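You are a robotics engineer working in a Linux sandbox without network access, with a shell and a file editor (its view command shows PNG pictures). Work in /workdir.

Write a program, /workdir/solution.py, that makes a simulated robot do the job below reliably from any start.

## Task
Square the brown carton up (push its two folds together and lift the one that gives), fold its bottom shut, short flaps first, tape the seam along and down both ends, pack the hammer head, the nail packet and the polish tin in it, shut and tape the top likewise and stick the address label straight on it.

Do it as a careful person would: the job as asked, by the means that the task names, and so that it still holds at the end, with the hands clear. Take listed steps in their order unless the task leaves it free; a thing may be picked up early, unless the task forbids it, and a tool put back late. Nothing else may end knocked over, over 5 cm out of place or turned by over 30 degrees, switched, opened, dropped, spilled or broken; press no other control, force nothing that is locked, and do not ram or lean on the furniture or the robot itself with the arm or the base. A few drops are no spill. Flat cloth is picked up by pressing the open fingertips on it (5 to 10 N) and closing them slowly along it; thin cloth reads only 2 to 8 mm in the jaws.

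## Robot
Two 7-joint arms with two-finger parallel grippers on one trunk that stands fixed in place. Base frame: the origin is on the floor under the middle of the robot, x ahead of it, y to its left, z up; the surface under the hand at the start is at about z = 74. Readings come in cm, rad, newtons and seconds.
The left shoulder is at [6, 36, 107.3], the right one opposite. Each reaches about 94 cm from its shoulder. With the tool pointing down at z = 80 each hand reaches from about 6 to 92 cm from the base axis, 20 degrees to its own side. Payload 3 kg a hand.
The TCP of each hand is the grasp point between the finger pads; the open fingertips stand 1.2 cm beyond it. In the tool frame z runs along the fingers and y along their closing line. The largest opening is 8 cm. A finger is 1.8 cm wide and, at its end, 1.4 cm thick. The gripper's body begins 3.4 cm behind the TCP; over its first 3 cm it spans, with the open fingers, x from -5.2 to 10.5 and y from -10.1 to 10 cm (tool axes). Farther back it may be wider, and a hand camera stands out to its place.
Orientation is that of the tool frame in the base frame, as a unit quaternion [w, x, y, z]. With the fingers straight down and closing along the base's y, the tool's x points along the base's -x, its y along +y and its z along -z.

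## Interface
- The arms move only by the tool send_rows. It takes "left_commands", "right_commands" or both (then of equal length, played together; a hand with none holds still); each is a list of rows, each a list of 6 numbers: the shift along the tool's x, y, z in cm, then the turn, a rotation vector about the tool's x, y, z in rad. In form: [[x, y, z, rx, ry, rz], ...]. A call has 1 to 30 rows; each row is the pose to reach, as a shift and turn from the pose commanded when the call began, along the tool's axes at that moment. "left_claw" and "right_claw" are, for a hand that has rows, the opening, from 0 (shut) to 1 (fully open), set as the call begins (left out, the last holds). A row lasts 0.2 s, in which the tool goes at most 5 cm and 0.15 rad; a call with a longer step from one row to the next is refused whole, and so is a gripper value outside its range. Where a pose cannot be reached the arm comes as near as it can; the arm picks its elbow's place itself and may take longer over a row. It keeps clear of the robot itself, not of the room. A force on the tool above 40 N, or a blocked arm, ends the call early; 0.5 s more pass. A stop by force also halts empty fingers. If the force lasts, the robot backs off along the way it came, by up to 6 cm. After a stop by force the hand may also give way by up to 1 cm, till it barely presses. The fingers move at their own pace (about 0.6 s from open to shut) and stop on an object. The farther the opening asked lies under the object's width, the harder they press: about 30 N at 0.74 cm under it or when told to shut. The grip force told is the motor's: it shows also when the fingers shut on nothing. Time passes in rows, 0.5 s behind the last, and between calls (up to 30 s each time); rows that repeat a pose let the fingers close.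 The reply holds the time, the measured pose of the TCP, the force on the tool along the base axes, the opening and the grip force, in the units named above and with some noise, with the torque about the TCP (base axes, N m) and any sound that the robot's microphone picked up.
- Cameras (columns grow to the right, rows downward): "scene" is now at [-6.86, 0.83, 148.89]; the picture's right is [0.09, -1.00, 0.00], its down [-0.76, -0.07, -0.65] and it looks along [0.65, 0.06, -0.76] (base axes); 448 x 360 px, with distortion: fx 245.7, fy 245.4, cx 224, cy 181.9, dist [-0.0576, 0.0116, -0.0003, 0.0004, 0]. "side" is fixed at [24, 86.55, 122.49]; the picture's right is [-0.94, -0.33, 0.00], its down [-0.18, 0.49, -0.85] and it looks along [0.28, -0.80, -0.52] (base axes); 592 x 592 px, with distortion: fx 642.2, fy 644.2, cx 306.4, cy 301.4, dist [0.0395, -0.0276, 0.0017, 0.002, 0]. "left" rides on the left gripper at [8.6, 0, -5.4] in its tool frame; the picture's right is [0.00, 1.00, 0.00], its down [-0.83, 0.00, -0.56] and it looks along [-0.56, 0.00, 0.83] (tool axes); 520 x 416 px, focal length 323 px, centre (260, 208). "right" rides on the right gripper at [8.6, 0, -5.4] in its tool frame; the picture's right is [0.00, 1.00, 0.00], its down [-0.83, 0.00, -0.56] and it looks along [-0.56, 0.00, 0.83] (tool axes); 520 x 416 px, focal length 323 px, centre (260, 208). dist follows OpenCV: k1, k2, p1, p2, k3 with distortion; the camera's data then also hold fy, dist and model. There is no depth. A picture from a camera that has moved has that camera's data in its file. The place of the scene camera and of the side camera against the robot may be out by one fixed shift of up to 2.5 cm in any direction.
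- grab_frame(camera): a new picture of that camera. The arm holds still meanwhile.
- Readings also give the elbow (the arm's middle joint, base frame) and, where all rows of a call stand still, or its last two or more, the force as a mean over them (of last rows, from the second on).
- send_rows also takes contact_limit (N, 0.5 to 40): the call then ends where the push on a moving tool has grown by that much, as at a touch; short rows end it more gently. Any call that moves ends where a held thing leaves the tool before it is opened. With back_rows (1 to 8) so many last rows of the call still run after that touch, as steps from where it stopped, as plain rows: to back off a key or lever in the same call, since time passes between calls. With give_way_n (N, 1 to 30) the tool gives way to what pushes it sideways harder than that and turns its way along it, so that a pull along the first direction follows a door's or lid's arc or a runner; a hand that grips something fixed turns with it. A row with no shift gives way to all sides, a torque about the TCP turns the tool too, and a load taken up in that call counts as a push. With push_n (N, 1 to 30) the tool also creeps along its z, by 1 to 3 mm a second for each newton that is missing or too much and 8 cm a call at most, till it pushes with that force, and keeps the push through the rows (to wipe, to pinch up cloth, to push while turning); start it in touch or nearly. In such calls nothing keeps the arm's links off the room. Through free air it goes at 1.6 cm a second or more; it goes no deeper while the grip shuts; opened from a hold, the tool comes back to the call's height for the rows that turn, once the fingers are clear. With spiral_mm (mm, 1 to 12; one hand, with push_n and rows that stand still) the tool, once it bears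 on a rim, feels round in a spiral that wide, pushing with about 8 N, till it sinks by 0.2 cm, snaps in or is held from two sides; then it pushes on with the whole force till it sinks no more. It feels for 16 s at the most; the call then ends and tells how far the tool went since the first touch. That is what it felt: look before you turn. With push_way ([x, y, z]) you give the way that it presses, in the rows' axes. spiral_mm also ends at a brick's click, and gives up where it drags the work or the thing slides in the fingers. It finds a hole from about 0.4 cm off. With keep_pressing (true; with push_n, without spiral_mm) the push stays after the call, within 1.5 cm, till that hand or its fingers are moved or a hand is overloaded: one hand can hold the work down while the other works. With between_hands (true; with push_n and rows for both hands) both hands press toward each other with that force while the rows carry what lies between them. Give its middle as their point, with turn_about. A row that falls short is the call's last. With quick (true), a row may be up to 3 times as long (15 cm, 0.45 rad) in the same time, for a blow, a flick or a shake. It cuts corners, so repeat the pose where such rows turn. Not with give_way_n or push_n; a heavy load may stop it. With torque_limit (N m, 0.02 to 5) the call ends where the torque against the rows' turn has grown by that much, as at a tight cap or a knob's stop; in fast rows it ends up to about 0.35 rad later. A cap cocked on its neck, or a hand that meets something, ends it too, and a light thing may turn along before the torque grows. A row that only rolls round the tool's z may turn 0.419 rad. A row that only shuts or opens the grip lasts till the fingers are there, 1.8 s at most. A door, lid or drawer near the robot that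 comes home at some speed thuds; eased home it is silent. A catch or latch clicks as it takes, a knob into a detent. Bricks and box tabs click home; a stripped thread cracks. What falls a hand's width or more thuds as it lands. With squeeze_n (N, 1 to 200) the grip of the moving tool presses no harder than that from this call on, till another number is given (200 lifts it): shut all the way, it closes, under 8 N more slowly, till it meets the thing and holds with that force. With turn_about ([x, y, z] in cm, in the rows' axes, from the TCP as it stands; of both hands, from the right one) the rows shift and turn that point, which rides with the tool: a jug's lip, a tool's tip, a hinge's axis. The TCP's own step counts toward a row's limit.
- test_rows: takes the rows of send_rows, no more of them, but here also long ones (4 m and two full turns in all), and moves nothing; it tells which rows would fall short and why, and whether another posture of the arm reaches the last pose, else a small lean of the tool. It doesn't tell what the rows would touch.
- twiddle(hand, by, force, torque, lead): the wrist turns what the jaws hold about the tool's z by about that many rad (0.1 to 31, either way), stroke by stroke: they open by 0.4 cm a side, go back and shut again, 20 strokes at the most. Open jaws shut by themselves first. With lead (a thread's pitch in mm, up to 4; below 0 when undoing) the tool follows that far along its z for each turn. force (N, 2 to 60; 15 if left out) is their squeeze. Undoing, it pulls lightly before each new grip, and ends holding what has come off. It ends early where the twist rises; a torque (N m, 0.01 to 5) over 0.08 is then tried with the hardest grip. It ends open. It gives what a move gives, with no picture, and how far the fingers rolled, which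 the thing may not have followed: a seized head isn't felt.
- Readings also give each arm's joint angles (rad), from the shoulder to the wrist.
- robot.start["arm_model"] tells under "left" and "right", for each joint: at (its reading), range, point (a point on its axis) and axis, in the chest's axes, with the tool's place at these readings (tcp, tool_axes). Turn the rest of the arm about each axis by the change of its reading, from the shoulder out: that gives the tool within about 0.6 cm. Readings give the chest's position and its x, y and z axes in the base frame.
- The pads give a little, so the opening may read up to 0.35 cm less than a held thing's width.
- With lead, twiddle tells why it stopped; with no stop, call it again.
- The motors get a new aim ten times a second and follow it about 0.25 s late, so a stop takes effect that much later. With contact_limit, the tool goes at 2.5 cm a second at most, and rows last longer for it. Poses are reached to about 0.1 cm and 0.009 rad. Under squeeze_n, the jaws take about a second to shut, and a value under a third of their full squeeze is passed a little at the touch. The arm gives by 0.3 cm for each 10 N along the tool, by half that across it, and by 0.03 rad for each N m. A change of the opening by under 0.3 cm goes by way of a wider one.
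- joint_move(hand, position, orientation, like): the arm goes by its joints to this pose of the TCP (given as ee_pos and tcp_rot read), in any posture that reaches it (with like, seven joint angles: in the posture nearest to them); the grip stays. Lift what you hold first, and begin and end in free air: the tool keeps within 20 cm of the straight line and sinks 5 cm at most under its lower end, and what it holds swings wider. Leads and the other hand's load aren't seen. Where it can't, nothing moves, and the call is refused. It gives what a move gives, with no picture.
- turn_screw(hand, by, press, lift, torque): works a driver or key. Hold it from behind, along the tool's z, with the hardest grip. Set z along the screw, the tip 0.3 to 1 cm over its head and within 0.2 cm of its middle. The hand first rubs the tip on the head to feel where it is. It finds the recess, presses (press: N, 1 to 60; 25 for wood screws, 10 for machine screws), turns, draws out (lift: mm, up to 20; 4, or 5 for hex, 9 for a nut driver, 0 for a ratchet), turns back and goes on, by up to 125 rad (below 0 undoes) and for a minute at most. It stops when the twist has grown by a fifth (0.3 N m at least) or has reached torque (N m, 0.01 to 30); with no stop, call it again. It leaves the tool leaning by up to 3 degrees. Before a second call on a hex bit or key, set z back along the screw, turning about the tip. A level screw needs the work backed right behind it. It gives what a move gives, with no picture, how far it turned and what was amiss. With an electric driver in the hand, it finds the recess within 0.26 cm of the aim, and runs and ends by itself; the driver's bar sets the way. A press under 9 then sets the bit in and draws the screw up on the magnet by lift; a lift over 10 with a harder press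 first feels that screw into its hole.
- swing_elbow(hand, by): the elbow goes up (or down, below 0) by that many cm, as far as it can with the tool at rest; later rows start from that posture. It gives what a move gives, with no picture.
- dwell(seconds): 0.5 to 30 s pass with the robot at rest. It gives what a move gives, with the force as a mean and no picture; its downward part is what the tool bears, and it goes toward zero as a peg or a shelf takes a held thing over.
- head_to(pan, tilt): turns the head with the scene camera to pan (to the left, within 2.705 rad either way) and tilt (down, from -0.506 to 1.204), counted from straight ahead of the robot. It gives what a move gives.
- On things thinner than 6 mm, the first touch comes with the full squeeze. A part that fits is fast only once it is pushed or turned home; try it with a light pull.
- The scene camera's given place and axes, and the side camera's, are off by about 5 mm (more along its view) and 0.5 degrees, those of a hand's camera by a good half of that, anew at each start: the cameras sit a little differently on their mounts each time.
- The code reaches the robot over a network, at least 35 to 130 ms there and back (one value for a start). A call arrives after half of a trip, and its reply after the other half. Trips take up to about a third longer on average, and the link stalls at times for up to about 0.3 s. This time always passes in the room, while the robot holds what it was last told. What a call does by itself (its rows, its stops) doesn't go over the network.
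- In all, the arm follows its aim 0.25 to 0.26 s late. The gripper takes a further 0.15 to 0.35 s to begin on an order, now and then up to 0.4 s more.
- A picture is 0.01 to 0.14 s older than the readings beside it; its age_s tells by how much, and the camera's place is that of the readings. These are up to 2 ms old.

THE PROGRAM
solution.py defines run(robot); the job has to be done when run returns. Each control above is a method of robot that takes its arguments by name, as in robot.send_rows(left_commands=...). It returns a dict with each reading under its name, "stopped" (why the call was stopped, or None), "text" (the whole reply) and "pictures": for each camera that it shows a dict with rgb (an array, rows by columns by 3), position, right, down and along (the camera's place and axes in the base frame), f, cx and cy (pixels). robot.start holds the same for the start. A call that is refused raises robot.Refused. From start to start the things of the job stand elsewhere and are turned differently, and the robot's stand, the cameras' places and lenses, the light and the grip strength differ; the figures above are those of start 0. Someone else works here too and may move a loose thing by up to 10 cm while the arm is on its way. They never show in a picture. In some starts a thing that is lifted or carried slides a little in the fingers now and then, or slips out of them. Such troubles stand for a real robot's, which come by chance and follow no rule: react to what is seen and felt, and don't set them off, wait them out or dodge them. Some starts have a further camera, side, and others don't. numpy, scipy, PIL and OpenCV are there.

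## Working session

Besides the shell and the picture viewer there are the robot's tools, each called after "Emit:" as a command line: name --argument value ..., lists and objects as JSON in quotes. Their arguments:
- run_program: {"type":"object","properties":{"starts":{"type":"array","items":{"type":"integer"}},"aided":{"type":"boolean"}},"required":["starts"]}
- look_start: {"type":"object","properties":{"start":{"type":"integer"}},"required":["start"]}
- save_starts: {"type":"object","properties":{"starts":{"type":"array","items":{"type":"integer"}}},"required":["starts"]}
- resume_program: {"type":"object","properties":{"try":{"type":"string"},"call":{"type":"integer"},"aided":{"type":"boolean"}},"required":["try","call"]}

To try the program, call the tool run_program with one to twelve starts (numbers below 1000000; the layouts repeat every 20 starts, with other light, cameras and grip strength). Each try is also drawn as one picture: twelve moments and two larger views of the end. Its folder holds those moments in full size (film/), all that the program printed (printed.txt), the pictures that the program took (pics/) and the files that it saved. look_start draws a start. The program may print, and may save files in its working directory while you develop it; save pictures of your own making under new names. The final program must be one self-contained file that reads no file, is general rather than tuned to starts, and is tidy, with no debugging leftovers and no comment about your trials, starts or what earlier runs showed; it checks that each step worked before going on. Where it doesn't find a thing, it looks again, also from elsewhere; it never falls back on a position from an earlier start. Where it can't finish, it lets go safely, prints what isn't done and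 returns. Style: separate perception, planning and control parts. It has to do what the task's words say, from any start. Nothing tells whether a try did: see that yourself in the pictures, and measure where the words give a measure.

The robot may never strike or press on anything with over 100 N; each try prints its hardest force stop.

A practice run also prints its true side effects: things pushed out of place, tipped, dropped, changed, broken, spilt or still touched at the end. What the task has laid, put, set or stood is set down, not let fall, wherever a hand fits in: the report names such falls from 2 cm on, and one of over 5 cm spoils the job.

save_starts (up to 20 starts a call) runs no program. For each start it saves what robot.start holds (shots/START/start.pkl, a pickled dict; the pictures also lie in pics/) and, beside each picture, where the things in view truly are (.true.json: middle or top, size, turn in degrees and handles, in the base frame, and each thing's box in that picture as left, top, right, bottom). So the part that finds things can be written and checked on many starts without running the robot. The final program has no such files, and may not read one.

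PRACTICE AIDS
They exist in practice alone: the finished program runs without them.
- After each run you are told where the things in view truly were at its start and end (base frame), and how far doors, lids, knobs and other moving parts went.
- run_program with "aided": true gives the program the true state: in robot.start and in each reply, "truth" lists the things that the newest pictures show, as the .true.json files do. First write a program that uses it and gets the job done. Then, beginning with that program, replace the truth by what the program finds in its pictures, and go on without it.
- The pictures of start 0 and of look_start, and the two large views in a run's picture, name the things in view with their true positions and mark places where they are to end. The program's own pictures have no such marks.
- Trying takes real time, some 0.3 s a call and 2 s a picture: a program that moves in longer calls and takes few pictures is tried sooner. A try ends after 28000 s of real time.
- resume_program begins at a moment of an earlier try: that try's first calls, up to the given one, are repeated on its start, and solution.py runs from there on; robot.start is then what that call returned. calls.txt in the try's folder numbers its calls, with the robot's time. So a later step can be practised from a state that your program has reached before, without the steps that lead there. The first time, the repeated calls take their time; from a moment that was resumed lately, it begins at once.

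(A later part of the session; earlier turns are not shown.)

```bash
cd /workdir && cat src/d_planning.py
```

```text
# ======================================================================================================
# Planning: poses in the carton's frame, unless a function says otherwise
# ======================================================================================================

LYING_PLACE, STANDING_PLACE = vec(0, -3, 0), vec(4, -3, 0)      # from where the carton lay flat
HEADROOM, CARRY_HEIGHT = 9.0, 15.0
SURVEY = ((48, 22, 46, 0, 10), (44, 30, 42, 55, 36), (66, 28, 45, 105, 25))     # x, y from the middle, z, heading, tilt
SECOND_SURVEY = ((44, 46, 44, 10, 14), (62, 42, 46, 20, 22), (40, 21, 50, 25, 22))
PACKING = {HAMMER: (3.5, 2.7, 0), PACKET: (3.3, -2.0, 0), TIN: (-4.0, -0.5, 180)}   # x, y and yaw of the hand


def viewpoint(eye, heading, tilt):
    """Pose that puts the hand's camera at eye, looking toward a heading at a tilt from the vertical."""
    axes = rot(EZ, heading) @ rot(EY, CAMERA_TILT - tilt) @ upright()
    return np.asarray(eye, float) - axes @ CAMERA_AT, axes


def survey_poses(x, aside, z, heading, tilt):
    return {hand: viewpoint((x, side * aside, z), -side * heading, tilt) for hand, side in SIDE.items()}


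def lookout_frame(site):
    return Frame(np.maximum(site.origin, (47, -np.inf, 0)))


def lookout_poses():
    """Two views from opposite corners that show all four walls."""
    return {hand: viewpoint(eye, bearing(-eye), 42) for hand, eye in (('left', vec(-9, 24, 37)), ('right', vec(13, -24, 37)))}


def end_viewpoint(stance, end):
    """The right hand's view of the far (1) or the near (-1) end."""
    eye = vec(21 * end, -17, stance.top + 19)
    return viewpoint(eye, bearing(END * end * EX - eye), 22 if end > 0 else 36)


def easiest_yaw(hand, pose):
    """The yaw at which the wrist is in the middle of its range, for a pose's place and tilt (base frame)."""
    return bearing(pose[0] - SHOULDER[hand]) - SIDE[hand] * np.interp(np.linalg.norm(tilt_and_yaw(pose[1])[0]), (20, 55), (43, -10))


def wrist_turn(hand, pose):
    return wrap(tilt_and_yaw(pose[1])[1] - easiest_yaw(hand, pose))


def travel_way(hand, start, goal, height):
    """Poses (base frame) up to a height, across with the wrist turning within its range, and down to the goal."""
    ends = [vec(*pose[0][:2], max(pose[0][2], height)) for pose in (start, goal)]
    tilts = [tilt_and_yaw(pose[1])[0] for pose in (start, goal)]
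    yaws = [easiest_yaw(hand, pose) + wrist_turn(hand, pose) for pose in (start, goal)]

    def blend(pair, share):
        return pair[0] + (pair[1] - pair[0]) * share

    return [(blend(ends, t), rot(blend(tilts, t), 1.0) @ upright(blend(yaws, t))) for t in (0, 1 / 3, 2 / 3, 1)] + [goal]


# ---- squaring up

OPENING = np.array([
    # wall angle, tilt of the lower wall, its shift, left lean, right lean, how far the fold lies up the right fingers, squeeze
    (7, 0, 0, 8, -4, 0.5, 0.72), (14, 0, 0, 8, -2, 0.6, 0.6), (24, 0, 0, 8, 0, 0.7, 0.28), (30, 0, 0, 8, 0, 0.75, 0.22), (32, 0, -7, 8, 0, 0.75, 0.2),
    (50, 0, -10, 25, 0, 0.75, 0.15), (65, 0, -10, 45, 0, 0.9, 0.1), (80, 0, -10, 48, 0, 2, 0.1),
    (100, 18, -10, 60, 0, 2, 0.1), (134, 38.4, -10, 73, 13, 2, 0.1)])
FOLD_GIVE = 0.042       # cm that each hand and fold give for a newton
EASING = np.array([OPENING[-1], (101, 16, -10, 65, 5, 2, 0), (85, 10, -10, 60, 0, 2, 0)])


def fold_grip(gap, lift=0.0):
    """Fingertips at the flat carton's two folds, a gap from each."""
    return {'left': tip_at((0, FLAT_HALF + gap, 0.42 + lift), lean(-EY, 8, True), TIP_HALF),
            'right': tip_at((0, -FLAT_HALF - gap, 0.35 + lift), lean(EY, -4, False), -TIP_HALF)}


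def opening_poses(angle, tilt, shift, left_lean, right_lean, lag, squeeze):
    rise = angle - tilt
    along, normal = vec(0, -cos(rise), sin(rise)), vec(0, sin(rise), cos(rise))
    lower_fold = vec(0, FLAT_HALF - LENGTH + shift, 0.38)
    left_fold, right_fold = lower_fold + LENGTH * vec(0, cos(tilt), sin(tilt)), lower_fold + WIDTH * along
    raised = 2 * TIP_HALF * sin(min(left_lean, 48)) - np.interp(angle, (7, 24), (0.22, 0.05))
    on_wall = max((raised - CARD * cos(rise)) / sin(rise), 0) * along + CARD * normal
    return {'left': tip_at(left_fold + vec(0, on_wall[1] - squeeze, raised), lean(-EY, left_lean, True), TIP_HALF),
            'right': tip_at(right_fold + vec(0, squeeze - CARD * sin(rise), 0), lean(EY, right_lean, False), -TIP_HALF, TIP_REACH - lag)}


def reopening_keys(angle, middle):
    """The keys for a carton that lies part open, with its middle at some y."""
    first = vec(*[np.interp(angle, OPENING[:, 0], column) for column in OPENING.T])
    first[2] = middle - WIDTH / 2 * (1 - cos(angle))
    return np.vstack([first, OPENING[OPENING[:, 0] > angle + 3]])


def opening_way(keys):
    moments = []
    for first, second in zip(keys, keys[1:]):
        count = int(max(np.abs(second - first)[[0, 2, 3]] / (2, 1, 4))) + 1
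        moments += [opening_poses(*key) for key in np.linspace(first, second, count + 1)[1:]]
    return together(*moments)


# ---- turning the carton over between the hands

def standing_grip(share, gap):
    """Fingertips on the short walls, from the carton's middle, at a share of the quarter turn that stands it up."""
    turn = rot(EY, 90 * share)
    return {hand: tip_at(turn @ vec(-1.8, side * (END + gap), 2.2), turn @ rot(EY, -43) @ lean(-side * EY, 58, True), TIP_HALF)
            for hand, side in SIDE.items()}


def overturning_grip(share, gap):
    """Fingertips on the long walls, from the carton's middle, at a share of the half turn; they roll on the walls to stay off the table."""
    turn, tilt = rot(EY, 180 * share), np.interp(share, (0, 0.2, 0.8, 1), (36, 72, 108, 128))
    edge = TIP_HALF * np.sign(tilt - 90)
    return {hand: tip_at(turn @ vec(0, side * (FLANK + gap), -1.3 - edge), turn @ lean(-side * EY, tilt, False), edge)
            for hand, side in SIDE.items()}


def held_at(frame, grip):
    return {hand: frame.pose(pose) for hand, pose in grip.items()}


def flap_pinch(height):
    """The left hand astride the long flap on its side."""
    return vec(0, WIDTH / 2 + CARD / 2, BOTTOM_UP.long_hinge + height), upright()


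# ---- folding flaps; reach is the contact's distance from the hinge

def on_flap(hinge, outward, angle, reach, axes, corners, face=1):
    """Pose in which the foremost of some fingertip corners (tool frame) touches a flap's outer (1) or inner (-1) face."""
    along, normal = flap_axes(outward, angle)
    corners = np.asarray(corners, float) @ axes.T
    depth = (CARD if face > 0 else 0) - face * (face * corners @ normal).min()
    return hinge + along * (reach - corners.mean(axis=0) @ along) + normal * depth, axes


TIP_EDGES = ((TIP_HALF, 0, TIP_REACH), (-TIP_HALF, 0, TIP_REACH))


def short_flap_poses(stance, angle, reach):
    """Each open hand folds a short flap with its inner finger: the bottom's with the seam across, the top's with it ahead."""
    poses = {}
    for hand, side in SIDE.items():
        outward, camera, tilt = (side * EX, side * EY, 5) if stance is UPRIGHT else (-side * EX, -EY, 15)
        axes = tool_axes(-outward * sin(tilt) - EZ * cos(tilt), camera)
        inner_tip = [(0, -np.sign(axes[:, 1] @ outward) * y, TIP_REACH) for y in (FULL_OPENING / 2, FULL_OPENING / 2 + FINGER)]
        poses[hand] = on_flap(outward * LENGTH / 2 + EZ * stance.short_hinge, outward, angle, reach, axes, inner_tip)
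    return poses


def long_hinge(stance, side, x=0.0):
    return vec(x, side * WIDTH / 2, stance.long_hinge)


def long_flap_poses(stance, angle, reach):
    """Both hands fold the long flaps near the far end, which leaves room for the left hand to straddle the seam."""
    return {hand: on_flap(long_hinge(stance, side, x), side * EY, angle, reach, lean(-side * EY, tilt, False), TIP_EDGES)
            for hand, side, x, tilt in (('left', 1, 2, 30), ('right', -1, 7.5, 45))}


def splaying_poses(angle, reach):
    tilt = np.interp(angle, (-120, -30), (10, 25))
    return {hand: on_flap(long_hinge(UPRIGHT, side), side * EY, angle, reach, lean(-side * EY, tilt, False), TIP_EDGES, -1)
            for hand, side in SIDE.items()}


def raising_poses(angle, reach):
    """The fingers wedge themselves under the spread flaps' edges and lean over as these rise."""
    tilt, upper_side = np.interp(angle, (-85, -40), (32, 55)), [(TIP_HALF, 0, TIP_REACH), (TIP_HALF, 0, TIP_REACH - 2)]
    return {hand: on_flap(long_hinge(UPRIGHT, side), side * EY, angle, reach, lean(-side * EY, tilt, True), upper_side)
            for hand, side in SIDE.items()}


def holding_pose(height):
    """The open left hand reaches over its spread flap, with a finger on each short top flap."""
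    return tip_at((0, 3.6, UPRIGHT.short_hinge + height), lean(-EY, 18, False), TIP_HALF)


STRADDLE_OPENING = 6.4


def straddling_pose(stance, angle, reach):
    """The left hand folds its flap with the outer finger, so that the other finger comes down across the seam."""
    return on_flap(long_hinge(stance, 1, -7), EY, angle, reach, lean(EX, 6, False), [(TIP_HALF, STRADDLE_OPENING / 2, TIP_REACH)])


def steadying_way(stance):
    """The left hand goes from astride the seam to a place on the lid beside the tape's way."""
    beside = tip_at((0, 5.6, stance.top), lean(-EY, 58, True), -TIP_HALF)
    astride = straddling_pose(stance, 90, 3.8)
    return [shifted(astride, by) for by in ((0, 0, 2), (0, 6, 2))] + [shifted(beside, by) for by in ((-6, 2, 2.5), (0, 0, 1.5), (0, 0, 0.4))]


# ---- taping

GUN_GRASP = (GUN_GRIP, upright())
ROLLER_IN_HAND = upright().T @ (ROLLER - GUN_GRIP)
FAR_TILT, TOP_TILT, EDGE_TILT, NEAR_TILT = 3.0, -5.0, -48.0, -68.0
TAPE_PRESSURE, MOST_GIVE = 5.3, 1.8


def roller_give(tilt):
    """How far (cm per N) the roller gives to an end wall: the wrist twists under the gun's lever."""
    return 0.03 + 0.12 * cos(tilt + 10) ** 2


def roller_pose(x, z, tilt, y=0.0):
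    """Pose for the gun's roller at (x, y, z); at tilt 0 the gun hangs straight down, and above 0 its handle leans toward +x."""
    axes = rot(EY, tilt) @ tool_axes(EY, EZ)
    return vec(x, y, z) - axes @ ROLLER_IN_HAND, axes


def leg_end(stance):
    """Height at which the tape begins and ends; the two seams' legs do not meet."""
    return stance.top - 4.4


def taping_keys(stance):
    """The outline of the roller's way as (x, z, tilt, y): in from the right, down the far end, over the top, down the near end, out."""
    x, top, low = END + ROLLER_RADIUS, stance.top, leg_end(stance)
    return [(x + 1.2, top + 4, FAR_TILT, -12), (x + 1.2, top + 2, FAR_TILT), (x + 1.2, low, FAR_TILT), (x, top + 1, TOP_TILT), (5, top + 1, TOP_TILT),
            (-END, top + 1, EDGE_TILT), (-x - 0.8, top, NEAR_TILT), (-x, low, NEAR_TILT), (-x - 1, low, -35),
            (-x - 2.5, low, -35), (-x - 2.5, top + 3, -30), (4, top + 4, -20, -4)]


def cutting_pose(wall, z, tilt):
    """The gun tipped up on the near wall, with whichever of roller and blade is foremost on it."""
    return roller_pose(wall - max(ROLLER_RADIUS, 2.55 * cos(tilt) + 1.05 * sin(tilt)), z, tilt)


# ---- labelling

LABEL_PLACE = vec(0, 3.7, UPRIGHT.top)
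LABEL_PITCH, LABEL_ASIDE = 42.0, 1.2


def label_axes(pitch):
    """The left hand holding the label's end from behind and from the left, the label pointing along +x and down by a pitch."""
    return rot(EY, pitch) @ tool_axes(EX * cos(50) - EY * sin(50), -EY * cos(50) - EX * sin(50))


def label_scoop():
    """In the feeder's frame: the open fingers around the label's end, and the shut ones with that end bent up."""
    along, normal = rot(EY, LABEL_PITCH) @ EX, rot(EY, LABEL_PITCH) @ EZ
    held = vec(LABEL_ON_FEEDER - 1.5, LABEL_ASIDE, FEEDER_TOP) - 2.86 * along
    return (held - 1.2 * normal + 0.65 * along, label_axes(LABEL_PITCH)), (held, label_axes(LABEL_PITCH))


def label_laying_pose(behind, above):
    """The left hand, behind and above the place of the label's far end."""
    return LABEL_PLACE + vec(4.5 - behind, LABEL_ASIDE, above), label_axes(45)


def label_pinning_pose(height):
    return tip_at(LABEL_PLACE + vec(3.1, -1.2, height), lean(EY, 25, False), TIP_HALF)


# ---- keeping clear

AMPLE_ROOM = 2.5


def cloud(parts, spacing=1.4):
    """Points that fill boxes whose sides run along the axes."""
    return np.vstack([box(*[np.linspace(low, high, 2 + int((high - low) / spacing)) for low, high in zip(part.min(axis=0), part.max(axis=0))])
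                      for part in parts])


def hand_points(pose, opening):
    return pose[0] + cloud(hand_boxes(opening)) @ pose[1].T


def thinned(points):
    return np.unique(np.round(points / 0.7), axis=0) * 0.7


class Obstacles:
    """Tells how far points keep from some parts."""

    def __init__(self, parts):
        self.faces = [np.unique(ConvexHull(part).equations.round(4), axis=0) for part in parts]

    def distances(self, points):
        nearest = np.full(points.shape[:-1], np.inf)
        for faces in self.faces:
            nearest = np.minimum(nearest, (points @ faces[:, :3].T + faces[:, 3]).max(axis=-1))
        return nearest

    def clearance(self, points):
        return self.distances(points).min()


def ease(arm, frames, way, obstacles):
    """For each frame, how easy a way given in it is for an arm's joints and its wrist: 1 is ample, below 0 it is impossible."""
    room, wrists = arm.rehearse(frames, way)
    gap = np.minimum(obstacles.distances(wrists), wrists[..., 2] - TABLE_HEIGHT).min(axis=0) - Arm.WRIST_RADIUS
    return np.minimum(room / 0.25, gap / AMPLE_ROOM)


def inside_table(table, point):
    return cv2.pointPolygonTest(table, tuple(map(float, point[:2])), True)


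class Work:
    """A part of the job, in its own frame: the hands' ways, the space that they and their loads pass, and where the carton stands."""

    def __init__(self, moves, loads, footprint):
        self.ways = [(hand, [lookout_poses()[hand], (vec(0, 18 * SIDE[hand], 28), upright()), shifted(way[0], 10 * EZ), *way])
                     for move in moves for hand, way in move.items()]
        points = np.vstack([hand_points(pose, 5) for move in moves for way in move.values() for pose in filled_in(way, 3.0, 0.2)] + loads)
        self.space = thinned(points[(points[:, 2] < 9.5) | (points[:, 0] > 10 + 0.5 * points[:, 2])])
        self.low_space = self.space[self.space[:, 2] < 4.5]
        self.footprint = footprint

    def room(self, frame, obstacles, table):
        support = min(inside_table(table, corner) for corner in frame.to_base(self.footprint))
        return min(obstacles.clearance(frame.to_base(self.space)), support + 1)

    def best_frame(self, arms, obstacles, table, yaws, cost):
        """Where the work has most room both on the table and in the joints; cost(frame) tells good places apart."""
        frames = [Frame(vec(x, y, TABLE_HEIGHT), yaw) for x in range(36, 66, 3) for y in range(-6, 22, 3) for yaw in yaws]
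        for refined in (False, True):
            room = np.minimum([self.room(frame, obstacles, table) / AMPLE_ROOM for frame in frames], 1)
            frames, room = zip(*[pair for pair in zip(frames, room) if pair[1] > room.max() - 1])
            reach = np.minimum(np.min([ease(arms[hand], frames, way, obstacles) for hand, way in self.ways], axis=0), 1.5)
            best = frames[np.argmax(np.minimum(room, reach) + 0.2 * (room + reach) - [cost(frame) for frame in frames])]
            if not refined:
                frames = [Frame(best.origin + (x, y, 0), best.yaw + turn) for x, y, turn in box(range(-2, 3), range(-2, 3), (-2.5, 0, 2.5))]
        return best


def squaring_work():
    """From the flat carton to its short bottom flaps."""
    lying, standing = Frame(LYING_PLACE + FLANK * EZ), Frame(STANDING_PLACE + BOTTOM_UP.middle * EZ)
    moves = [together(fold_grip(1.1), *[opening_poses(*key) for key in OPENING]),
             together(held_at(lying, standing_grip(0, 2)), held_at(standing, standing_grip(1, 1.5))),
             together(*[held_at(Frame(STANDING_PLACE, -90), short_flap_poses(BOTTOM_UP, *key)) for key in ((-15, 5.5), (90, 3.3), (165, 3.2))])]
    tube = box((-TUBE_HALF, TUBE_HALF + STANDING_PLACE[0]), (-END - 3, END - 3), (0, 10))
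    return Work(moves, [cloud(FLAT.parts), cloud([tube, tube * (0.8, 1, 0.5) + (0, -5, 2)])], box((-7, 11.5), (-17, 17), (0,)))


def seam_work():
    """From the long bottom flaps to the label."""
    moves, loads = [], []
    gun = (cloud(GUN.bulk) - GUN_GRIP) @ upright()
    for stance in (BOTTOM_UP, UPRIGHT):
        folding = together(*[long_flap_poses(stance, *key) for key in ((-45, 6), (93, 4))])
        taping = [roller_pose(*key) for key in taping_keys(stance)]
        folding['left'] += [long_flap_poses(stance, -10, 8)['left'], straddling_pose(stance, -10, 8), *steadying_way(stance)]
        moves += [folding, {'right': taping}]
        loads += [position + gun @ axes.T for position, axes in taping]
    moves += [together(*[held_at(Frame(height * EZ), overturning_grip(*key)) for height, *key in (
                  (BOTTOM_UP.middle, 0, 1.5), (17.5, 0, 0), (17.5, 0.2, 0), (17, 0.5, 0), (16, 0.8, 0), (15, 1, 0), (UPRIGHT.middle, 1, 1))]),
              together(*[splaying_poses(*key) for key in ((10, 6), (-50, 4.2), (-110, 4.2), (-155, 4.2))]),
              together(*[raising_poses(*key) for key in ((-97, 7.8), (-97, 6.4), (-50, 6), (10, 5.5))]),
              together(*[short_flap_poses(UPRIGHT, *key) for key in ((-15, 5.5), (30, 4.5), (90, 3.3), (140, 3.2))]),
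              {'left': [label_laying_pose(5.9, 8), label_laying_pose(7.8, 3.5)]}]
    loads += [cloud([box((-END, END), (-FLANK - 3, FLANK + 3), (0, 3)), box((-END, END), (-FLANK - FLAP, FLANK + FLAP), (5, 9))])]
    return Work(moves, loads, box((-END, END), (-FLANK, FLANK), (0,)))


def plan_slide(start, goal, fixed, loose, table):
    """Frames that take the flat carton to a goal: straight, or by way of a place with room to turn it."""
    outline = cloud([box((-TUBE_HALF, TUBE_HALF), (y,), (1,)) for y in (-FLAT_HALF, FLAT_HALF)]
                    + [box((x,), (-FLAT_HALF, FLAT_HALF), (1,)) for x in (-TUBE_HALF, TUBE_HALF)])
    hindrances = ((10, Obstacles(fixed)), (1, Obstacles(loose)))

    def frames(stops):
        return [first.toward(second, share) for first, second in zip(stops, stops[1:])
                for share in np.linspace(0, 1, 2 + int(first.gap(second) + abs(second.yaw - first.yaw) / 3))[1:]]

    def cost(way):
        return sum(0.05 + max(0, 6 - inside_table(table, frame.origin)) ** 2
                   + sum(weight * max(0, 2 - obstacles.clearance(frame.to_base(outline))) ** 2 for weight, obstacles in hindrances) for frame in way)

    turning_places = [goal.origin + (x, y, 0) for x in range(-6, 9, 2) for y in range(-8, 9, 2)]
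    way = min([frames([start, goal])] + [frames([start, Frame(place, start.yaw), Frame(place, goal.yaw), goal]) for place in turning_places], key=cost)
    return way, np.vstack([frame.to_base(cloud(FLAT.parts, 2.0)) for frame in way])


def sliding_poses(turn, height):
    """Both hands on the flat carton, placed so that they keep side by side while it turns."""
    line = BASE.moved(turn=turn / 2)
    return {hand: line.pose(tip_at((0, side * 9, height), upright(-side * 90))) for hand, side in SIDE.items()}


def grasp_opening(item):
    return min(item.size[1] + 2.4, FULL_OPENING)


def plan_grasps(item, places, obstacles, arms):
    """For each place of an item, the hand and its pose (base frame) for lifting it there, or None where no hand gets at it."""
    turns, pose = range(0, 360, 30 if item is TIN else 180), (vec(0, 0, item.size[2] - 0.4), upright())
    frames, points = [place.moved(turn=turn) for place in places for turn in turns], hand_points(pose, grasp_opening(item))
    room = np.array([obstacles.clearance(frame.to_base(points)) for frame in frames])
    options = [[] for _ in places]
    for hand, arm in arms.items():
        reach = ease(arm, frames, [shifted(pose, 16 * EZ), pose], obstacles)
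        for k in np.flatnonzero((room > 0.5) & (reach > 0.35)):
            merit = min(room[k], 1.5) + 0.5 * min(reach[k], 2) + 0.01 * SIDE[hand] * frames[k].origin[1]
            options[k // len(turns)].append((merit, hand, frames[k].pose(pose)))
    return [max(found, key=lambda option: option[0])[1:] if found else None for found in options]


def dragging_holds(top, obstacles, arms):
    """Hands and poses (base frame) with the fingertips on a point, the upright and easy ones first."""
    frames, holds = [Frame(top, yaw) for yaw in range(0, 360, 30)], []
    for hand, degrees in itertools.product(SIDE, (0, 16, 30)):
        pose = tip_at((0, 0, 0), lean(EX, degrees, True), -TIP_HALF * (degrees > 0))
        reach = ease(arms[hand], frames, [shifted(pose, 14 * EZ), pose], obstacles)
        holds += [(degrees / 30 - min(easy, 2), hand, frame.pose(pose)) for frame, easy in zip(frames, reach) if easy > 0.35]
    return [hold[1:] for hold in sorted(holds, key=lambda hold: hold[0])]


def plan_drag(item, place, obstacles, table, arms, good):
    """The hand, its pose (base frame) and the shortest shift that drags an item to a place that good(places) accepts, or None."""
    def room(points, shift):
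        return min(obstacles.clearance(points + step) for step in np.linspace(0, 1, 2 + int(np.linalg.norm(shift) / 2))[:, None] * shift)

    body, top = place.to_base(cloud(item.parts)), place.to_base((0, 0, item.size[2]))
    needed, holds = min(obstacles.clearance(body), 1.0) - 0.05, dragging_holds(top, obstacles, arms)
    shifts = [distance * vec(cos(heading), sin(heading), 0) for distance in range(3, 27, 2) for heading in range(0, 360, 15)]
    shifts = [shift for shift in shifts if inside_table(table, top + shift) > 5 and room(body, shift) > needed]
    for shift in itertools.compress(shifts, shifts and good([Frame(place.origin + shift, place.yaw) for shift in shifts])):
        for hand, pose in holds:
            if room(hand_points(pose, 0), shift) > 0.7 and ease(arms[hand], [BASE], [pose, shifted(pose, shift)], obstacles)[0] > 0.35:
                return hand, pose, shift
    return None
```

```bash
cd /workdir && W=200 tmp/lg.sh 055_start30 2 2 | head -40; echo; W=200 tmp/lg.sh 055_start25 9 9; grep -h "s[0-9]* send p " runs/05[45]*/log.txt | grep "w0\.0" | head -0; cat tmp/lg.sh; cat src/b_models.py
```

```text
== 2 square the carton up site None
10 s2 L[64.6 40.3 16.9] F[0.1 -0.4 0.9] T0.05 w8.02 
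 found nail packet (64.5,40.0,154.1) [([64.5, 40.1], 154.0, 0)]
12 s2 L[64.3 39.9 5. ] F[-0.1 0.1 0.3] T0.02 w0.01 
13 s2 p L[64.3 39.9 4. ] F[-2.4 0.6 9.1] T0.12 w0.01 
14 s2 p L[64.5 48.7 4. ] F[0.2 -2.3 6.6] T0.11 w0.01 
15 s2 L[64.5 49. 16.3] F[-0.1 1. 0.1] T0.03 w0.01 
16 s2 L[64.5 49. 16.3] F[0.2 0.3 -0.5] T0.01 w8.00 
 found nail packet (64.6,48.9,154.3) [([64.6, 48.9], 154.0, 0)]
18 s2 L[55.4 28. 17.1] F[-0.3 0.1 0. ] T0.02 w8.00 
 found hammer head (55.6,28.1,-168.5) [([55.9, 28.3], -169.0, 0)]
20 s2 L[55.5 28.1 4.8] F[0.7 0. -0.2] T0.05 w0.00 
21 s2 p L[55.5 28. 4.2] F[-2.6 1.6 8.3] T0.11 w0.00 
22 s2 p L[55.6 28.1 4.2] F[0.1 -0.2 1.2] T0.04 w1.41 stopped in row 2 (left hand): FORCE at 40 N
 TROUBLE a move was stopped (stopped in row 2 (left hand): FORCE at 40 N
23 s2 L[55.5 28.2 8.1] F[0. 0.6 0.8] T0.06 w0.01 R[63.8 -14.1 42.1] F[-1.1 0.3 0.1] T0.06 w8.00 
24 s2 L[55.5 28.1 17.1] F[0.4 0. 0.4] T0.02 w8.01 
 found hammer head (55.7,28.1,-168.4) [([56.0, 28.2], -168.0, 0)]
26 s2 L[55.7 28.1 5. ] F[0.1 -0.5 -0.4] T0.04 w0.01 
27 s2 p L[55.7 28. 4.2] F[-3.4 1.8 10.5] T0.10 w0.01 
28 s2 p L[62.3 39.1 4.2] F[-1.5 -4.7 6.4] T0.10 w0.01 
29 s2 L[62.2 39.6 16.9] F[0.1 0.6 -0.5] T0.06 w0.01 
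30 s2 L[62.2 39.6 16.9] F[0.6 -1.1 0. ] T0.04 w7.98 
 found hammer head (62.1,39.1,-168.9) [([62.4, 39.2], -169.0, 0)]
32 s2 L[51.2 28.1 32.7] F[0.1 0.1 -0.5] T0.05 w7.98 R[65.8 -2.8 32.9] F[-0.1 0.2 1. ] T0.04 w8.00 
 found brown carton (64.6,4.5,22.7) 
35 s2 L[62.9 13.5 3.7] F[-1.6 -0.8 0. ] T0.02 w2.49 R[66.3 -3.9 3.3] F[0.2 -0.5 0.4] T0.02 w2.53 
36 s2 p L[62.9 13.6 2.3] F[-1.6 0.8 5.2] T0.10 w2.49 R[66.3 -4. 2.4] F[-3.5 -2.3 11.3] T0.18 w2.57 
37 s2 p L[58.9 17.4 2.2] F[0.4 -1.7 8.1] T0.15 w2.49 R[55.3 0. 2.5] F[-0.3 -3.6 6.9] T0.14 w2.52 
38 s2 p L[58.9 21.9 2.2] F[0.8 -0.2 8.4] T0.10 w2.49 R[55.2 4.6 2.4] F[0. -3.8 7.3] T0.11 w2.52 
39 s2 L[51.3 28.4 32.8] F[0.6 -0.7 -0.4] T0.03 w8.01 R[65.3 -2.7 32.5] F[-0.9 0.2 -0.3] T0.02 w8.01 
40 s2 join L[51.2 28.4 32.8] F[-0.3 -1.1 -0.5] T0.04 w8.01 R[65.3 -2.7 32.5] F[1.2 0. 0.4] T0.02 w8.01 
 found brown carton (57.3,13.1,-1.2) 
43 s2 L[51.2 28.3 32.8] F[-0.4 -0.1 -0.2] T0.02 w8.01 R[65.6 -2.8 32.6] F[-0.7 -0.5 0.1] T0.01 w8.01 
 found brown carton (57.4,13.1,-0.8) 
46 s2 L[57.4 32.2 2.3] F[-0.3 0. 0.3] T0.03 w4.76 R[56.9 -5.9 2.1] F[-0.1 0.2 -0.1] T0.02 w4.78 
47 s2 L[57.6 31.8 1.3] F[-0.5 0.8 -0.1] T0.04 w4.76 R[57.1 -5. 1.7] F[-0.1 0.2 0.8] T0.02 w4.78 
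48 s2 L[57.7 31.2 1.5] F[-0.5 8.1 0.2] T0.15 w4.80 R[57.2 -4.6 1.6] F[0.4 -7.3 1.2] T0.05 w4.78 
49 s2 L[57.6 31.2 1.5] F[1.2 7.7 -0.6] T0.14 w4.80 R[57.1 -4.6 1.6] F[-0.3 -8.5 1.4] T0.10 w4.78 
50 s2 L[57.6 31.1 1.5] F[-0.6 8.5 -0.4] T0.13 w4.80 R[57.1 -4.6 2.8] F[0.7 -9. -0.1] T0.04 w4.78 

== 9 pack the hammer head site (54.0,17.0,2.5)
181 s9 R[-15.8 -70.2 35.2] F[-0.3 0. 0.8] T0.02 w7.95 
182 s9 L[21.1 10.7 17.4] F[0.5 -0.1 0.3] T0.05 w7.99 
 found hammer head (74.7,28.9,-149.5) [([74.5, 29.2], -148.0, 0)]
184 s9 L[20.9 10.7 5.1] F[-0.7 -0.7 -0.1] T0.02 w0.00 
185 s9 p L[20.9 10.7 4.4] F[-4.2 1.2 8.2] T0.04 w0.00 
 near: hands 99.0 fixed 0.9
186 s9 p L[20.4 11.3 4.4] F[0.4 0.1 1.2] T0.05 w1.41 stopped in row 3 (left hand): FORCE at 40 N
 TROUBLE a move was stopped (stopped in row 3 (left hand): FORCE at 40 N
187 s9 L[21.3 10.9 8.3] F[0.7 -0.4 -0.3] T0.04 w0.00 R[-15.8 -70.2 39.2] F[-0.9 0.9 0.7] T0.04 w7.95 
188 s9 L[-4.7 15.8 32.8] F[0.1 -0. 0.1] T0.07 w7.96 R[ 7. -16.6 32.7] F[0.2 0.4 0.4] T0.03 w7.95 
 carton (54.3,17.1,4.3) [-94. -95. -0.] true (54.2,17.1,6.4) bbf=90 btf=-94 bw=93 fbf=90 ftf=-95 lbf=93 ltf=0 lw=87 rbf=94 rtf=0 rw=87
191 s9 R[-15.7 -70.1 35. ] F[0.1 -0.1 -0.3] T0.00 w7.95 
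192 s9 L[20.5 10.4 17.3] F[0.3 -0.2 0.1] T0.05 w7.96 
 found hammer head (74.5,29.3,-146.9) [([74.4, 29.3], -147.0, 0)]
194 s9 L[20.6 10.9 5.3] F[-0.1 0.8 0. ] T0.03 w0.00 
195 s9 p L[20.7 10.8 4.4] F[-1.8 0.2 9.7] T0.03 w0.00 
 near: hands 99.0 fixed 0.2
196 s9 p L[20.3 11.3 4.4] F[0.4 -0.7 0.1] T0.04 w0.00 stopped in row 3 (left hand): FORCE at 40 N
 TROUBLE a move was stopped (stopped in row 3 (left hand): FORCE at 40 N
197 s9 L[21.3 11.3 8.2] F[0. -1. 0.5] T0.02 w0.00 R[-15.7 -70.1 39.1] F[-0. -0.1 0.7] T0.07 w7.95 
198 s9 L[-5. 15.8 32.9] F[0.1 0.1 0.6] T0.03 w7.99 R[ 7. -16.5 32.8] F[0.2 0.5 0. ] T0.03 w7.95 
 carton (54.4,17.1,4.2) [-94. -95. -0.] true (54.2,17.1,6.4) bbf=90 btf=-94 bw=93 fbf=90 ftf=-95 lbf=93 ltf=0 lw=87 rbf=94 rtf=0 rw=87
201 s9 R[-15.5 -70.1 35. ] F[0.2 -0.8 0.5] T0.04 w7.95 
202 s9 L[20.7 11. 17.2] F[-0.3 0. -0.3] T0.02 w7.99 
 found hammer head (74.3,29.3,-149.3) [([74.3, 29.4], -147.0, 0)]
204 s9 L[20.6 11. 5.1] F[-0.3 0.5 -0.5] T0.01 w0.00 
205 s9 p L[20.6 11.1 4.4] F[-4.2 0.5 9.4] T0.02 w0.00 
 near: hands 99.0 fixed 0.8
206 s9 p L[18.8 13.6 4.4] F[2.6 2.1 8.4] T0.08 w0.00 
207 s9 L[18.5 13.5 17.2] F[0.8 0.5 1.1] T0.03 w0.00 
208 s9 L[18.6 13.5 17.2] F[0.3 0.6 0.4] T0.06 w8.00 
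 found hammer head (74.2,29.3,-148.5) [([74.0, 29.5], -147.0, 0)]
210 s9 L[20.2 10.8 17.3] F[-0.1 -0.1 -0.1] T0.05 w8.00 
 found hammer head (74.0,29.4,-148.1) [([74.0, 29.5], -147.0, 0)]
212 s9 L[19.8 10.9 4.9] F[0.1 0.1 -0.8] T0.04 w0.01 
213 s9 p L[20. 10.8 4.4] F[-1.9 0.4 7.9] T0.04 w0.01 
 near: hands 99.0 fixed 0.9
214 s9 p L[17.6 12.5 4.4] F[1.9 -1.2 7.1] T0.09 w0.01 
215 s9 L[17.4 12.7 17. ] F[0.5 0.3 0.1] T0.01 w0.01 
216 s9 L[17.4 12.7 17. ] F[-0.4 1.2 0. ] T0.01 w7.93 
 found hammer head (72.1,30.7,-152.0) [([71.9, 30.7], -153.0, 0)]
218 s9 L[18.6 12.2 15.4] F[-0.5 0.6 0.6] T0.03 w7.93 
 found hammer head (71.7,30.6,-151.9) [([71.9, 30.7], -153.0, 0)]
220 s9 L[18.1 12. 6.9] F[0.8 0.8 0.4] T0.05 w5.46 
 near: hands 99.0 fixed 1.2
221 s9 c L[18.3 12.2 2.6] F[-0.4 0.2 0. ] T0.02 w5.46 
 near: hands 99.0 fixed 1.2
222 s9 L[18.3 12.2 2.6] F[0.9 -0.4 0.1] T0.08 w2.98 
223 s9 L[3.5 16.1 22.2] F[-0.7 0.2 -4.2] T0.04 w2.98 
224 s9 L[3.6 2.8 8.5] F[0.5 -0.1 -4.9] T0.05 w2.98 
225 s9 c L[3.5 2.7 6.1] F[-0. -0.3 -3.5] T0.05 w2.98 TOUCH
226 s9 L[3.5 2.7 6.1] F[0.2 -0.6 0.1] T0.04 w3.98 
227 s9 L[3.6 2.9 20.1] F[-0.1 -0.1 0.8] T0.01 w3.98 
228 s9 L[4. -0. 25.7] F[0.7 0.5 0. ] T0.02 w7.97 
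230 s9 L[-4.8 15.6 32.8] F[1.3 0.2 0.5] T0.05 w7.97 R[ 7. -16.4 32.5] F[0.6 -0.7 -0.6] T0.04 w7.95 
 carton (54.3,17.4,4.5) [-102. -95. 1.] true (54.2,17.5,6.8) bbf=90 btf=-94 bw=93 fbf=90 ftf=-95 lbf=90 ltf=0 lw=87 rbf=94 rtf=0 rw=87
#!/bin/bash
# lg.sh RUN_start from-step [to-step]
awk -v a="$2" -v b="${3:-99}" '/^== /{f=($2>=a && $2<=b)} f' /workdir/runs/$1/log.txt | grep -v ' picture ' | sed -E "s/stopped in row [0-9]+ \(([a-z])[a-z]+ hand\): the force on the tool changed[^[]*(\[[^]]*\])?/TOUCH/; s/the force on the tool passed its limit/FORCE/; s/ \(the readings are from after.*//; s/ send / /; s/  +/ /g; s/heard: //" | cut -c1-${W:-170}


# ======================================================================================================
# Models: a part is the corners of a convex solid, in a frame that stands on the table under its thing
# ======================================================================================================

TABLE_HEIGHT = 74.0
SHOULDER = {hand: vec(6, 36 * side, 107.3) for hand, side in SIDE.items()}
CAMERA_AT, CAMERA_TILT = vec(8.6, 0, -5.4), 34.2


def box(xs, ys, zs):
    return np.array(list(itertools.product(xs, ys, zs)), float)


def prism(outline, zs):
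    return np.array([(x, y, z) for x, y in outline for z in zs], float)


def cylinder(x, y, radius, zs):
    return prism([(x + radius * cos(a), y + radius * sin(a)) for a in range(0, 360, 15)], zs)


def hand_boxes(opening):
    """Fingers, body, motor, camera and wrist, in the tool frame."""
    inner = opening / 2
    fingers = [box((-TIP_HALF, TIP_HALF), (side * inner, side * (inner + thickness)), zs)
               for side in (1, -1) for thickness, zs in ((FINGER, (-1, TIP_REACH)), (2.9, (-3.4, -1)))]
    return fingers + [box((-2.7, 2.7), (-10.2, 10.2), (-10, -3.4)), box((-5.2, -2.7), (-1.7, 1.7), (-7.8, -4.2)),
                      box((7.5, 11.2), (-2.2, 2.2), (-8, -4.7)), box((-4.2, 4.2), (-4.2, 4.2), (-20, -10.5))]


def hand_parts(pose, opening):
    return [pose[0] + part @ pose[1].T for part in hand_boxes(opening)]


class Arm:
    """Foretells the joints of an arm, which follow the tool with the least turning, for many cases at once."""

    EASY = vec(0.0, -0.3, 0.0, 2.3, 0.0, 1.05, -0.7)
    LEVER = 30.0            # cm that a radian of the tool's turn counts for
    STRETCHED = 0.8         # rad of the elbow, below which the arm is too straight to be guided well
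    WRIST_RADIUS = 6.0

    def __init__(self, model, chest):
        self.rest, self.range = vec(*model['at']), np.array(model['range'])
        self.range[3, 0] = self.STRETCHED
        self.points, self.axes = np.array(model['point']) + chest, unit(model['axis'])
        self.tool = vec(*model['tcp']) + chest, np.array(model['tool_axes']).T

    def rehearse(self, frames, way):
        """For a way given in each of some frames: the least room (rad) that the joints keep, and the wrist's places."""
        origins, turns = np.array([frame.origin for frame in frames]), np.array([frame.axes for frame in frames])
        heading = bearing((origins + turns @ way[0][0] - self.points[0]).T)
        yaw = tilt_and_yaw(way[0][1])[1] + np.array([frame.yaw for frame in frames])
        joints = np.tile(self.EASY, (len(frames), 1))
        joints[:, [0, 6]] = np.radians([heading, heading - yaw]).T * self.axes[0, 2]
        joints[:, 6] = self.EASY[6] + wrap(joints[:, 6] - self.EASY[6], 2 * np.pi)
        room, wrists = np.full(len(frames), np.inf), []
        for position, axes in filled_in(way, 4.0, 0.15):
            joints, wrist, arrived = self._follow(joints, origins + turns @ position, turns @ axes, 8 if wrists else 30)
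            free = np.minimum(joints - self.range[:, 0], self.range[:, 1] - joints).min(axis=1)
            room = np.minimum(room, np.where(arrived, free, -1.0))
            wrists.append(wrist)
        return room, np.array(wrists)

    def _follow(self, joints, positions, axes, steps):
        """The joints and the wrist after some steps toward poses, and whether the tool is there."""
        joints, wrist, away = joints.copy(), np.zeros((len(joints), 3)), np.ones(len(joints), bool)
        while steps and away.any():
            position, turn, jacobian, wrist[away] = self._chain(joints[away])
            twist = Rotation.from_matrix(axes[away] @ turn.transpose(0, 2, 1)).as_rotvec()
            error = np.hstack([positions[away] - position, self.LEVER * twist])
            pull = np.linalg.solve(jacobian @ jacobian.transpose(0, 2, 1) + 2 * np.eye(6), error[:, :, None])
            change = (jacobian.transpose(0, 2, 1) @ pull)[:, :, 0]
            joints[away] += change * 0.2 / np.maximum(np.abs(change).max(axis=1, keepdims=True), 0.2)
            away[away] = np.linalg.norm(error, axis=1) > 0.25
            steps -= 1
        return joints, wrist, ~away

    def _chain(self, joints):
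        """The TCP, the tool's axes, the Jacobian and the wrist."""
        turn, shift, points, axes = np.tile(np.eye(3), (len(joints), 1, 1)), 0, [], []
        for point, axis, angles in zip(self.points, self.axes, (joints - self.rest).T):
            points.append(turn @ point + shift)
            axes.append(turn @ axis)
            turn = turn @ Rotation.from_rotvec(angles[:, None] * axis).as_matrix()
            shift = points[-1] - turn @ point
        position, axes = turn @ self.tool[0] + shift, np.stack(axes, axis=2)
        levers = np.cross(axes, position[:, :, None] - np.stack(points, axis=2), axis=1)
        return position, turn @ self.tool[1], np.concatenate([levers, self.LEVER * axes], axis=1), points[5]


@dataclass(frozen=True, eq=False)
class Thing:
    name: str
    colour: str
    parts: tuple            # the parts that show this colour
    period: int             # the turn after which it looks the same
    others: tuple = ()

    @property
    def bulk(self):
        return self.parts + self.others

    @property
    def size(self):
        return np.ptp(np.vstack(self.parts), axis=0)


HAMMER = Thing('hammer head', 'grey', (prism([(-4.75, -1.5), (1.4, -1.5), (4.75, -0.35), (4.75, 0.35), (1.4, 1.5), (-4.75, 1.5)], (0, 3)),), 360)
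PACKET = Thing('nail packet', 'blue', (box((-4, 4), (-2.25, 2.25), (0, 2.8)),), 180)
TIN = Thing('polish tin', 'red', (cylinder(0, 0, 2.7, (0, 3.2)),), 1)
GUN = Thing('tape gun', 'red', (box((-15.3, -2.6), (-2.7, -0.6), (1.3, 4.5)), cylinder(3.8, 0.95, 5.35, (0.5, 5.5))), 360,
            (box((-3.5, 8.5), (-3.5, 2.5), (0, 0.5)), box((8.5, 15.4), (-6.3, -1.0), (0, 5.8))))
FEEDER = Thing('label feeder', 'grey', (box((-5.3, 5.7), (-5.9, 5.9), (0, 7.4)),), 90, (box((-8.4, -5), (-4, 4), (6.8, 7.5)),))
LABEL = Thing('address label', 'white', (box((-4.55, 4.55), (-2.9, 2.9), (0, 0.01)),), 180)
LEAFLET = Thing('leaflet', 'white', (np.array([(x, y, z) for x, z in ((0, 0.5), (16, 28.5), (20, 0)) for y in (-20.6, 20.6)]),), 360)
ITEMS = (HAMMER, PACKET, TIN)

FEEDER_TOP, LABEL_ON_FEEDER = 7.5, -3.75
GUN_GRIP, GUN_HANDLE = vec(-3.8, -1.7, 2.9), 2.2
ROLLER, ROLLER_RADIUS = vec(14.15, -5.05, 2.9), 1.2

# The carton. Flat or lying, its frame has x along the folds, the bottom toward -x and the short upper panel toward +y.
# Standing, x runs along the seam. A flap's angle is 0 in line with its wall and 90 when shut.
LENGTH, WIDTH, FLAP, CARD = 20.0, 14.0, 7.0, 0.35
END, FLANK = LENGTH / 2 + CARD, WIDTH / 2 + CARD
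TUBE_HALF, FLAT_HALF = 11.6, (LENGTH + WIDTH) / 2
FLAT = Thing('brown carton', 'card', (box((-TUBE_HALF, TUBE_HALF), (-3, FLAT_HALF), (0, 0.35)),
                                      box((-TUBE_HALF, TUBE_HALF), (-FLAT_HALF, 3), (0.9, 1.25)),
                                      box((-11.2, 11.2), (-FLAT_HALF, FLAT_HALF), (0.2, 0.9))), 180)


OPEN, SPREAD, SHUT = (0, 0, 0), (-92, -92, 0), (90, 90, 90)
STANDING_STATES = (OPEN, SPREAD, SHUT, (0, 0, 88), (-92, -92, 85), (-92, 40, 85), (50, 50, 88))
LYING_STATES = ((4,), (30,), (60,), (84,))


@dataclass(frozen=True)
class Stance:
    """Heights on the standing carton."""
    middle: float
    short_hinge: float
    long_hinge: float
    top: float


BOTTOM_UP, UPRIGHT = (Stance(middle, middle + 4.22, middle + 4.62, middle + 4.75) for middle in (TUBE_HALF, 4.75))


def flap_axes(outward, angle):
    """Direction from a flap's hinge to its edge, and the normal of its outer face."""
    return EZ * cos(angle) - outward * sin(angle), outward * cos(angle) + EZ * sin(angle)


@dataclass(frozen=True, eq=False)
class Carton:
    """The opened carton: lying (no stance; bends = angle of its walls) or standing (bends = left, right, short flaps)."""
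    frame: Frame
    bends: tuple
    stance: Stance = None

    @property
    def bulk(self):
        if self.stance is None:
            run, rise = WIDTH * cos(self.bends[0]) / 2, WIDTH * sin(self.bends[0]) + 0.7
            return self.frame.place([np.vstack([box((-11.4, 11.4), (shift - 10.25, shift + 10.25), (z,)) for shift, z in ((run, 0), (-run, rise))])])
        left, right, short = self.bends
        parts = [box((-END, END), (-FLANK, FLANK), (0, self.stance.long_hinge))]
        flaps = [(side * EY, angle, WIDTH, LENGTH, self.stance.long_hinge) for side, angle in ((1, left), (-1, right))]
        flaps += [(side * EX, short, LENGTH, WIDTH - CARD, self.stance.short_hinge) for side in (1, -1)]
        for outward, angle, apart, span, height in flaps:
            along, normal = flap_axes(outward, angle)
            corners = box((0, FLAP), (0, CARD), (-span / 2, span / 2)) @ np.array([along, normal, np.cross(EZ, outward)])
            parts.append(corners + outward * apart / 2 + EZ * height)
        return self.frame.place(parts)
```

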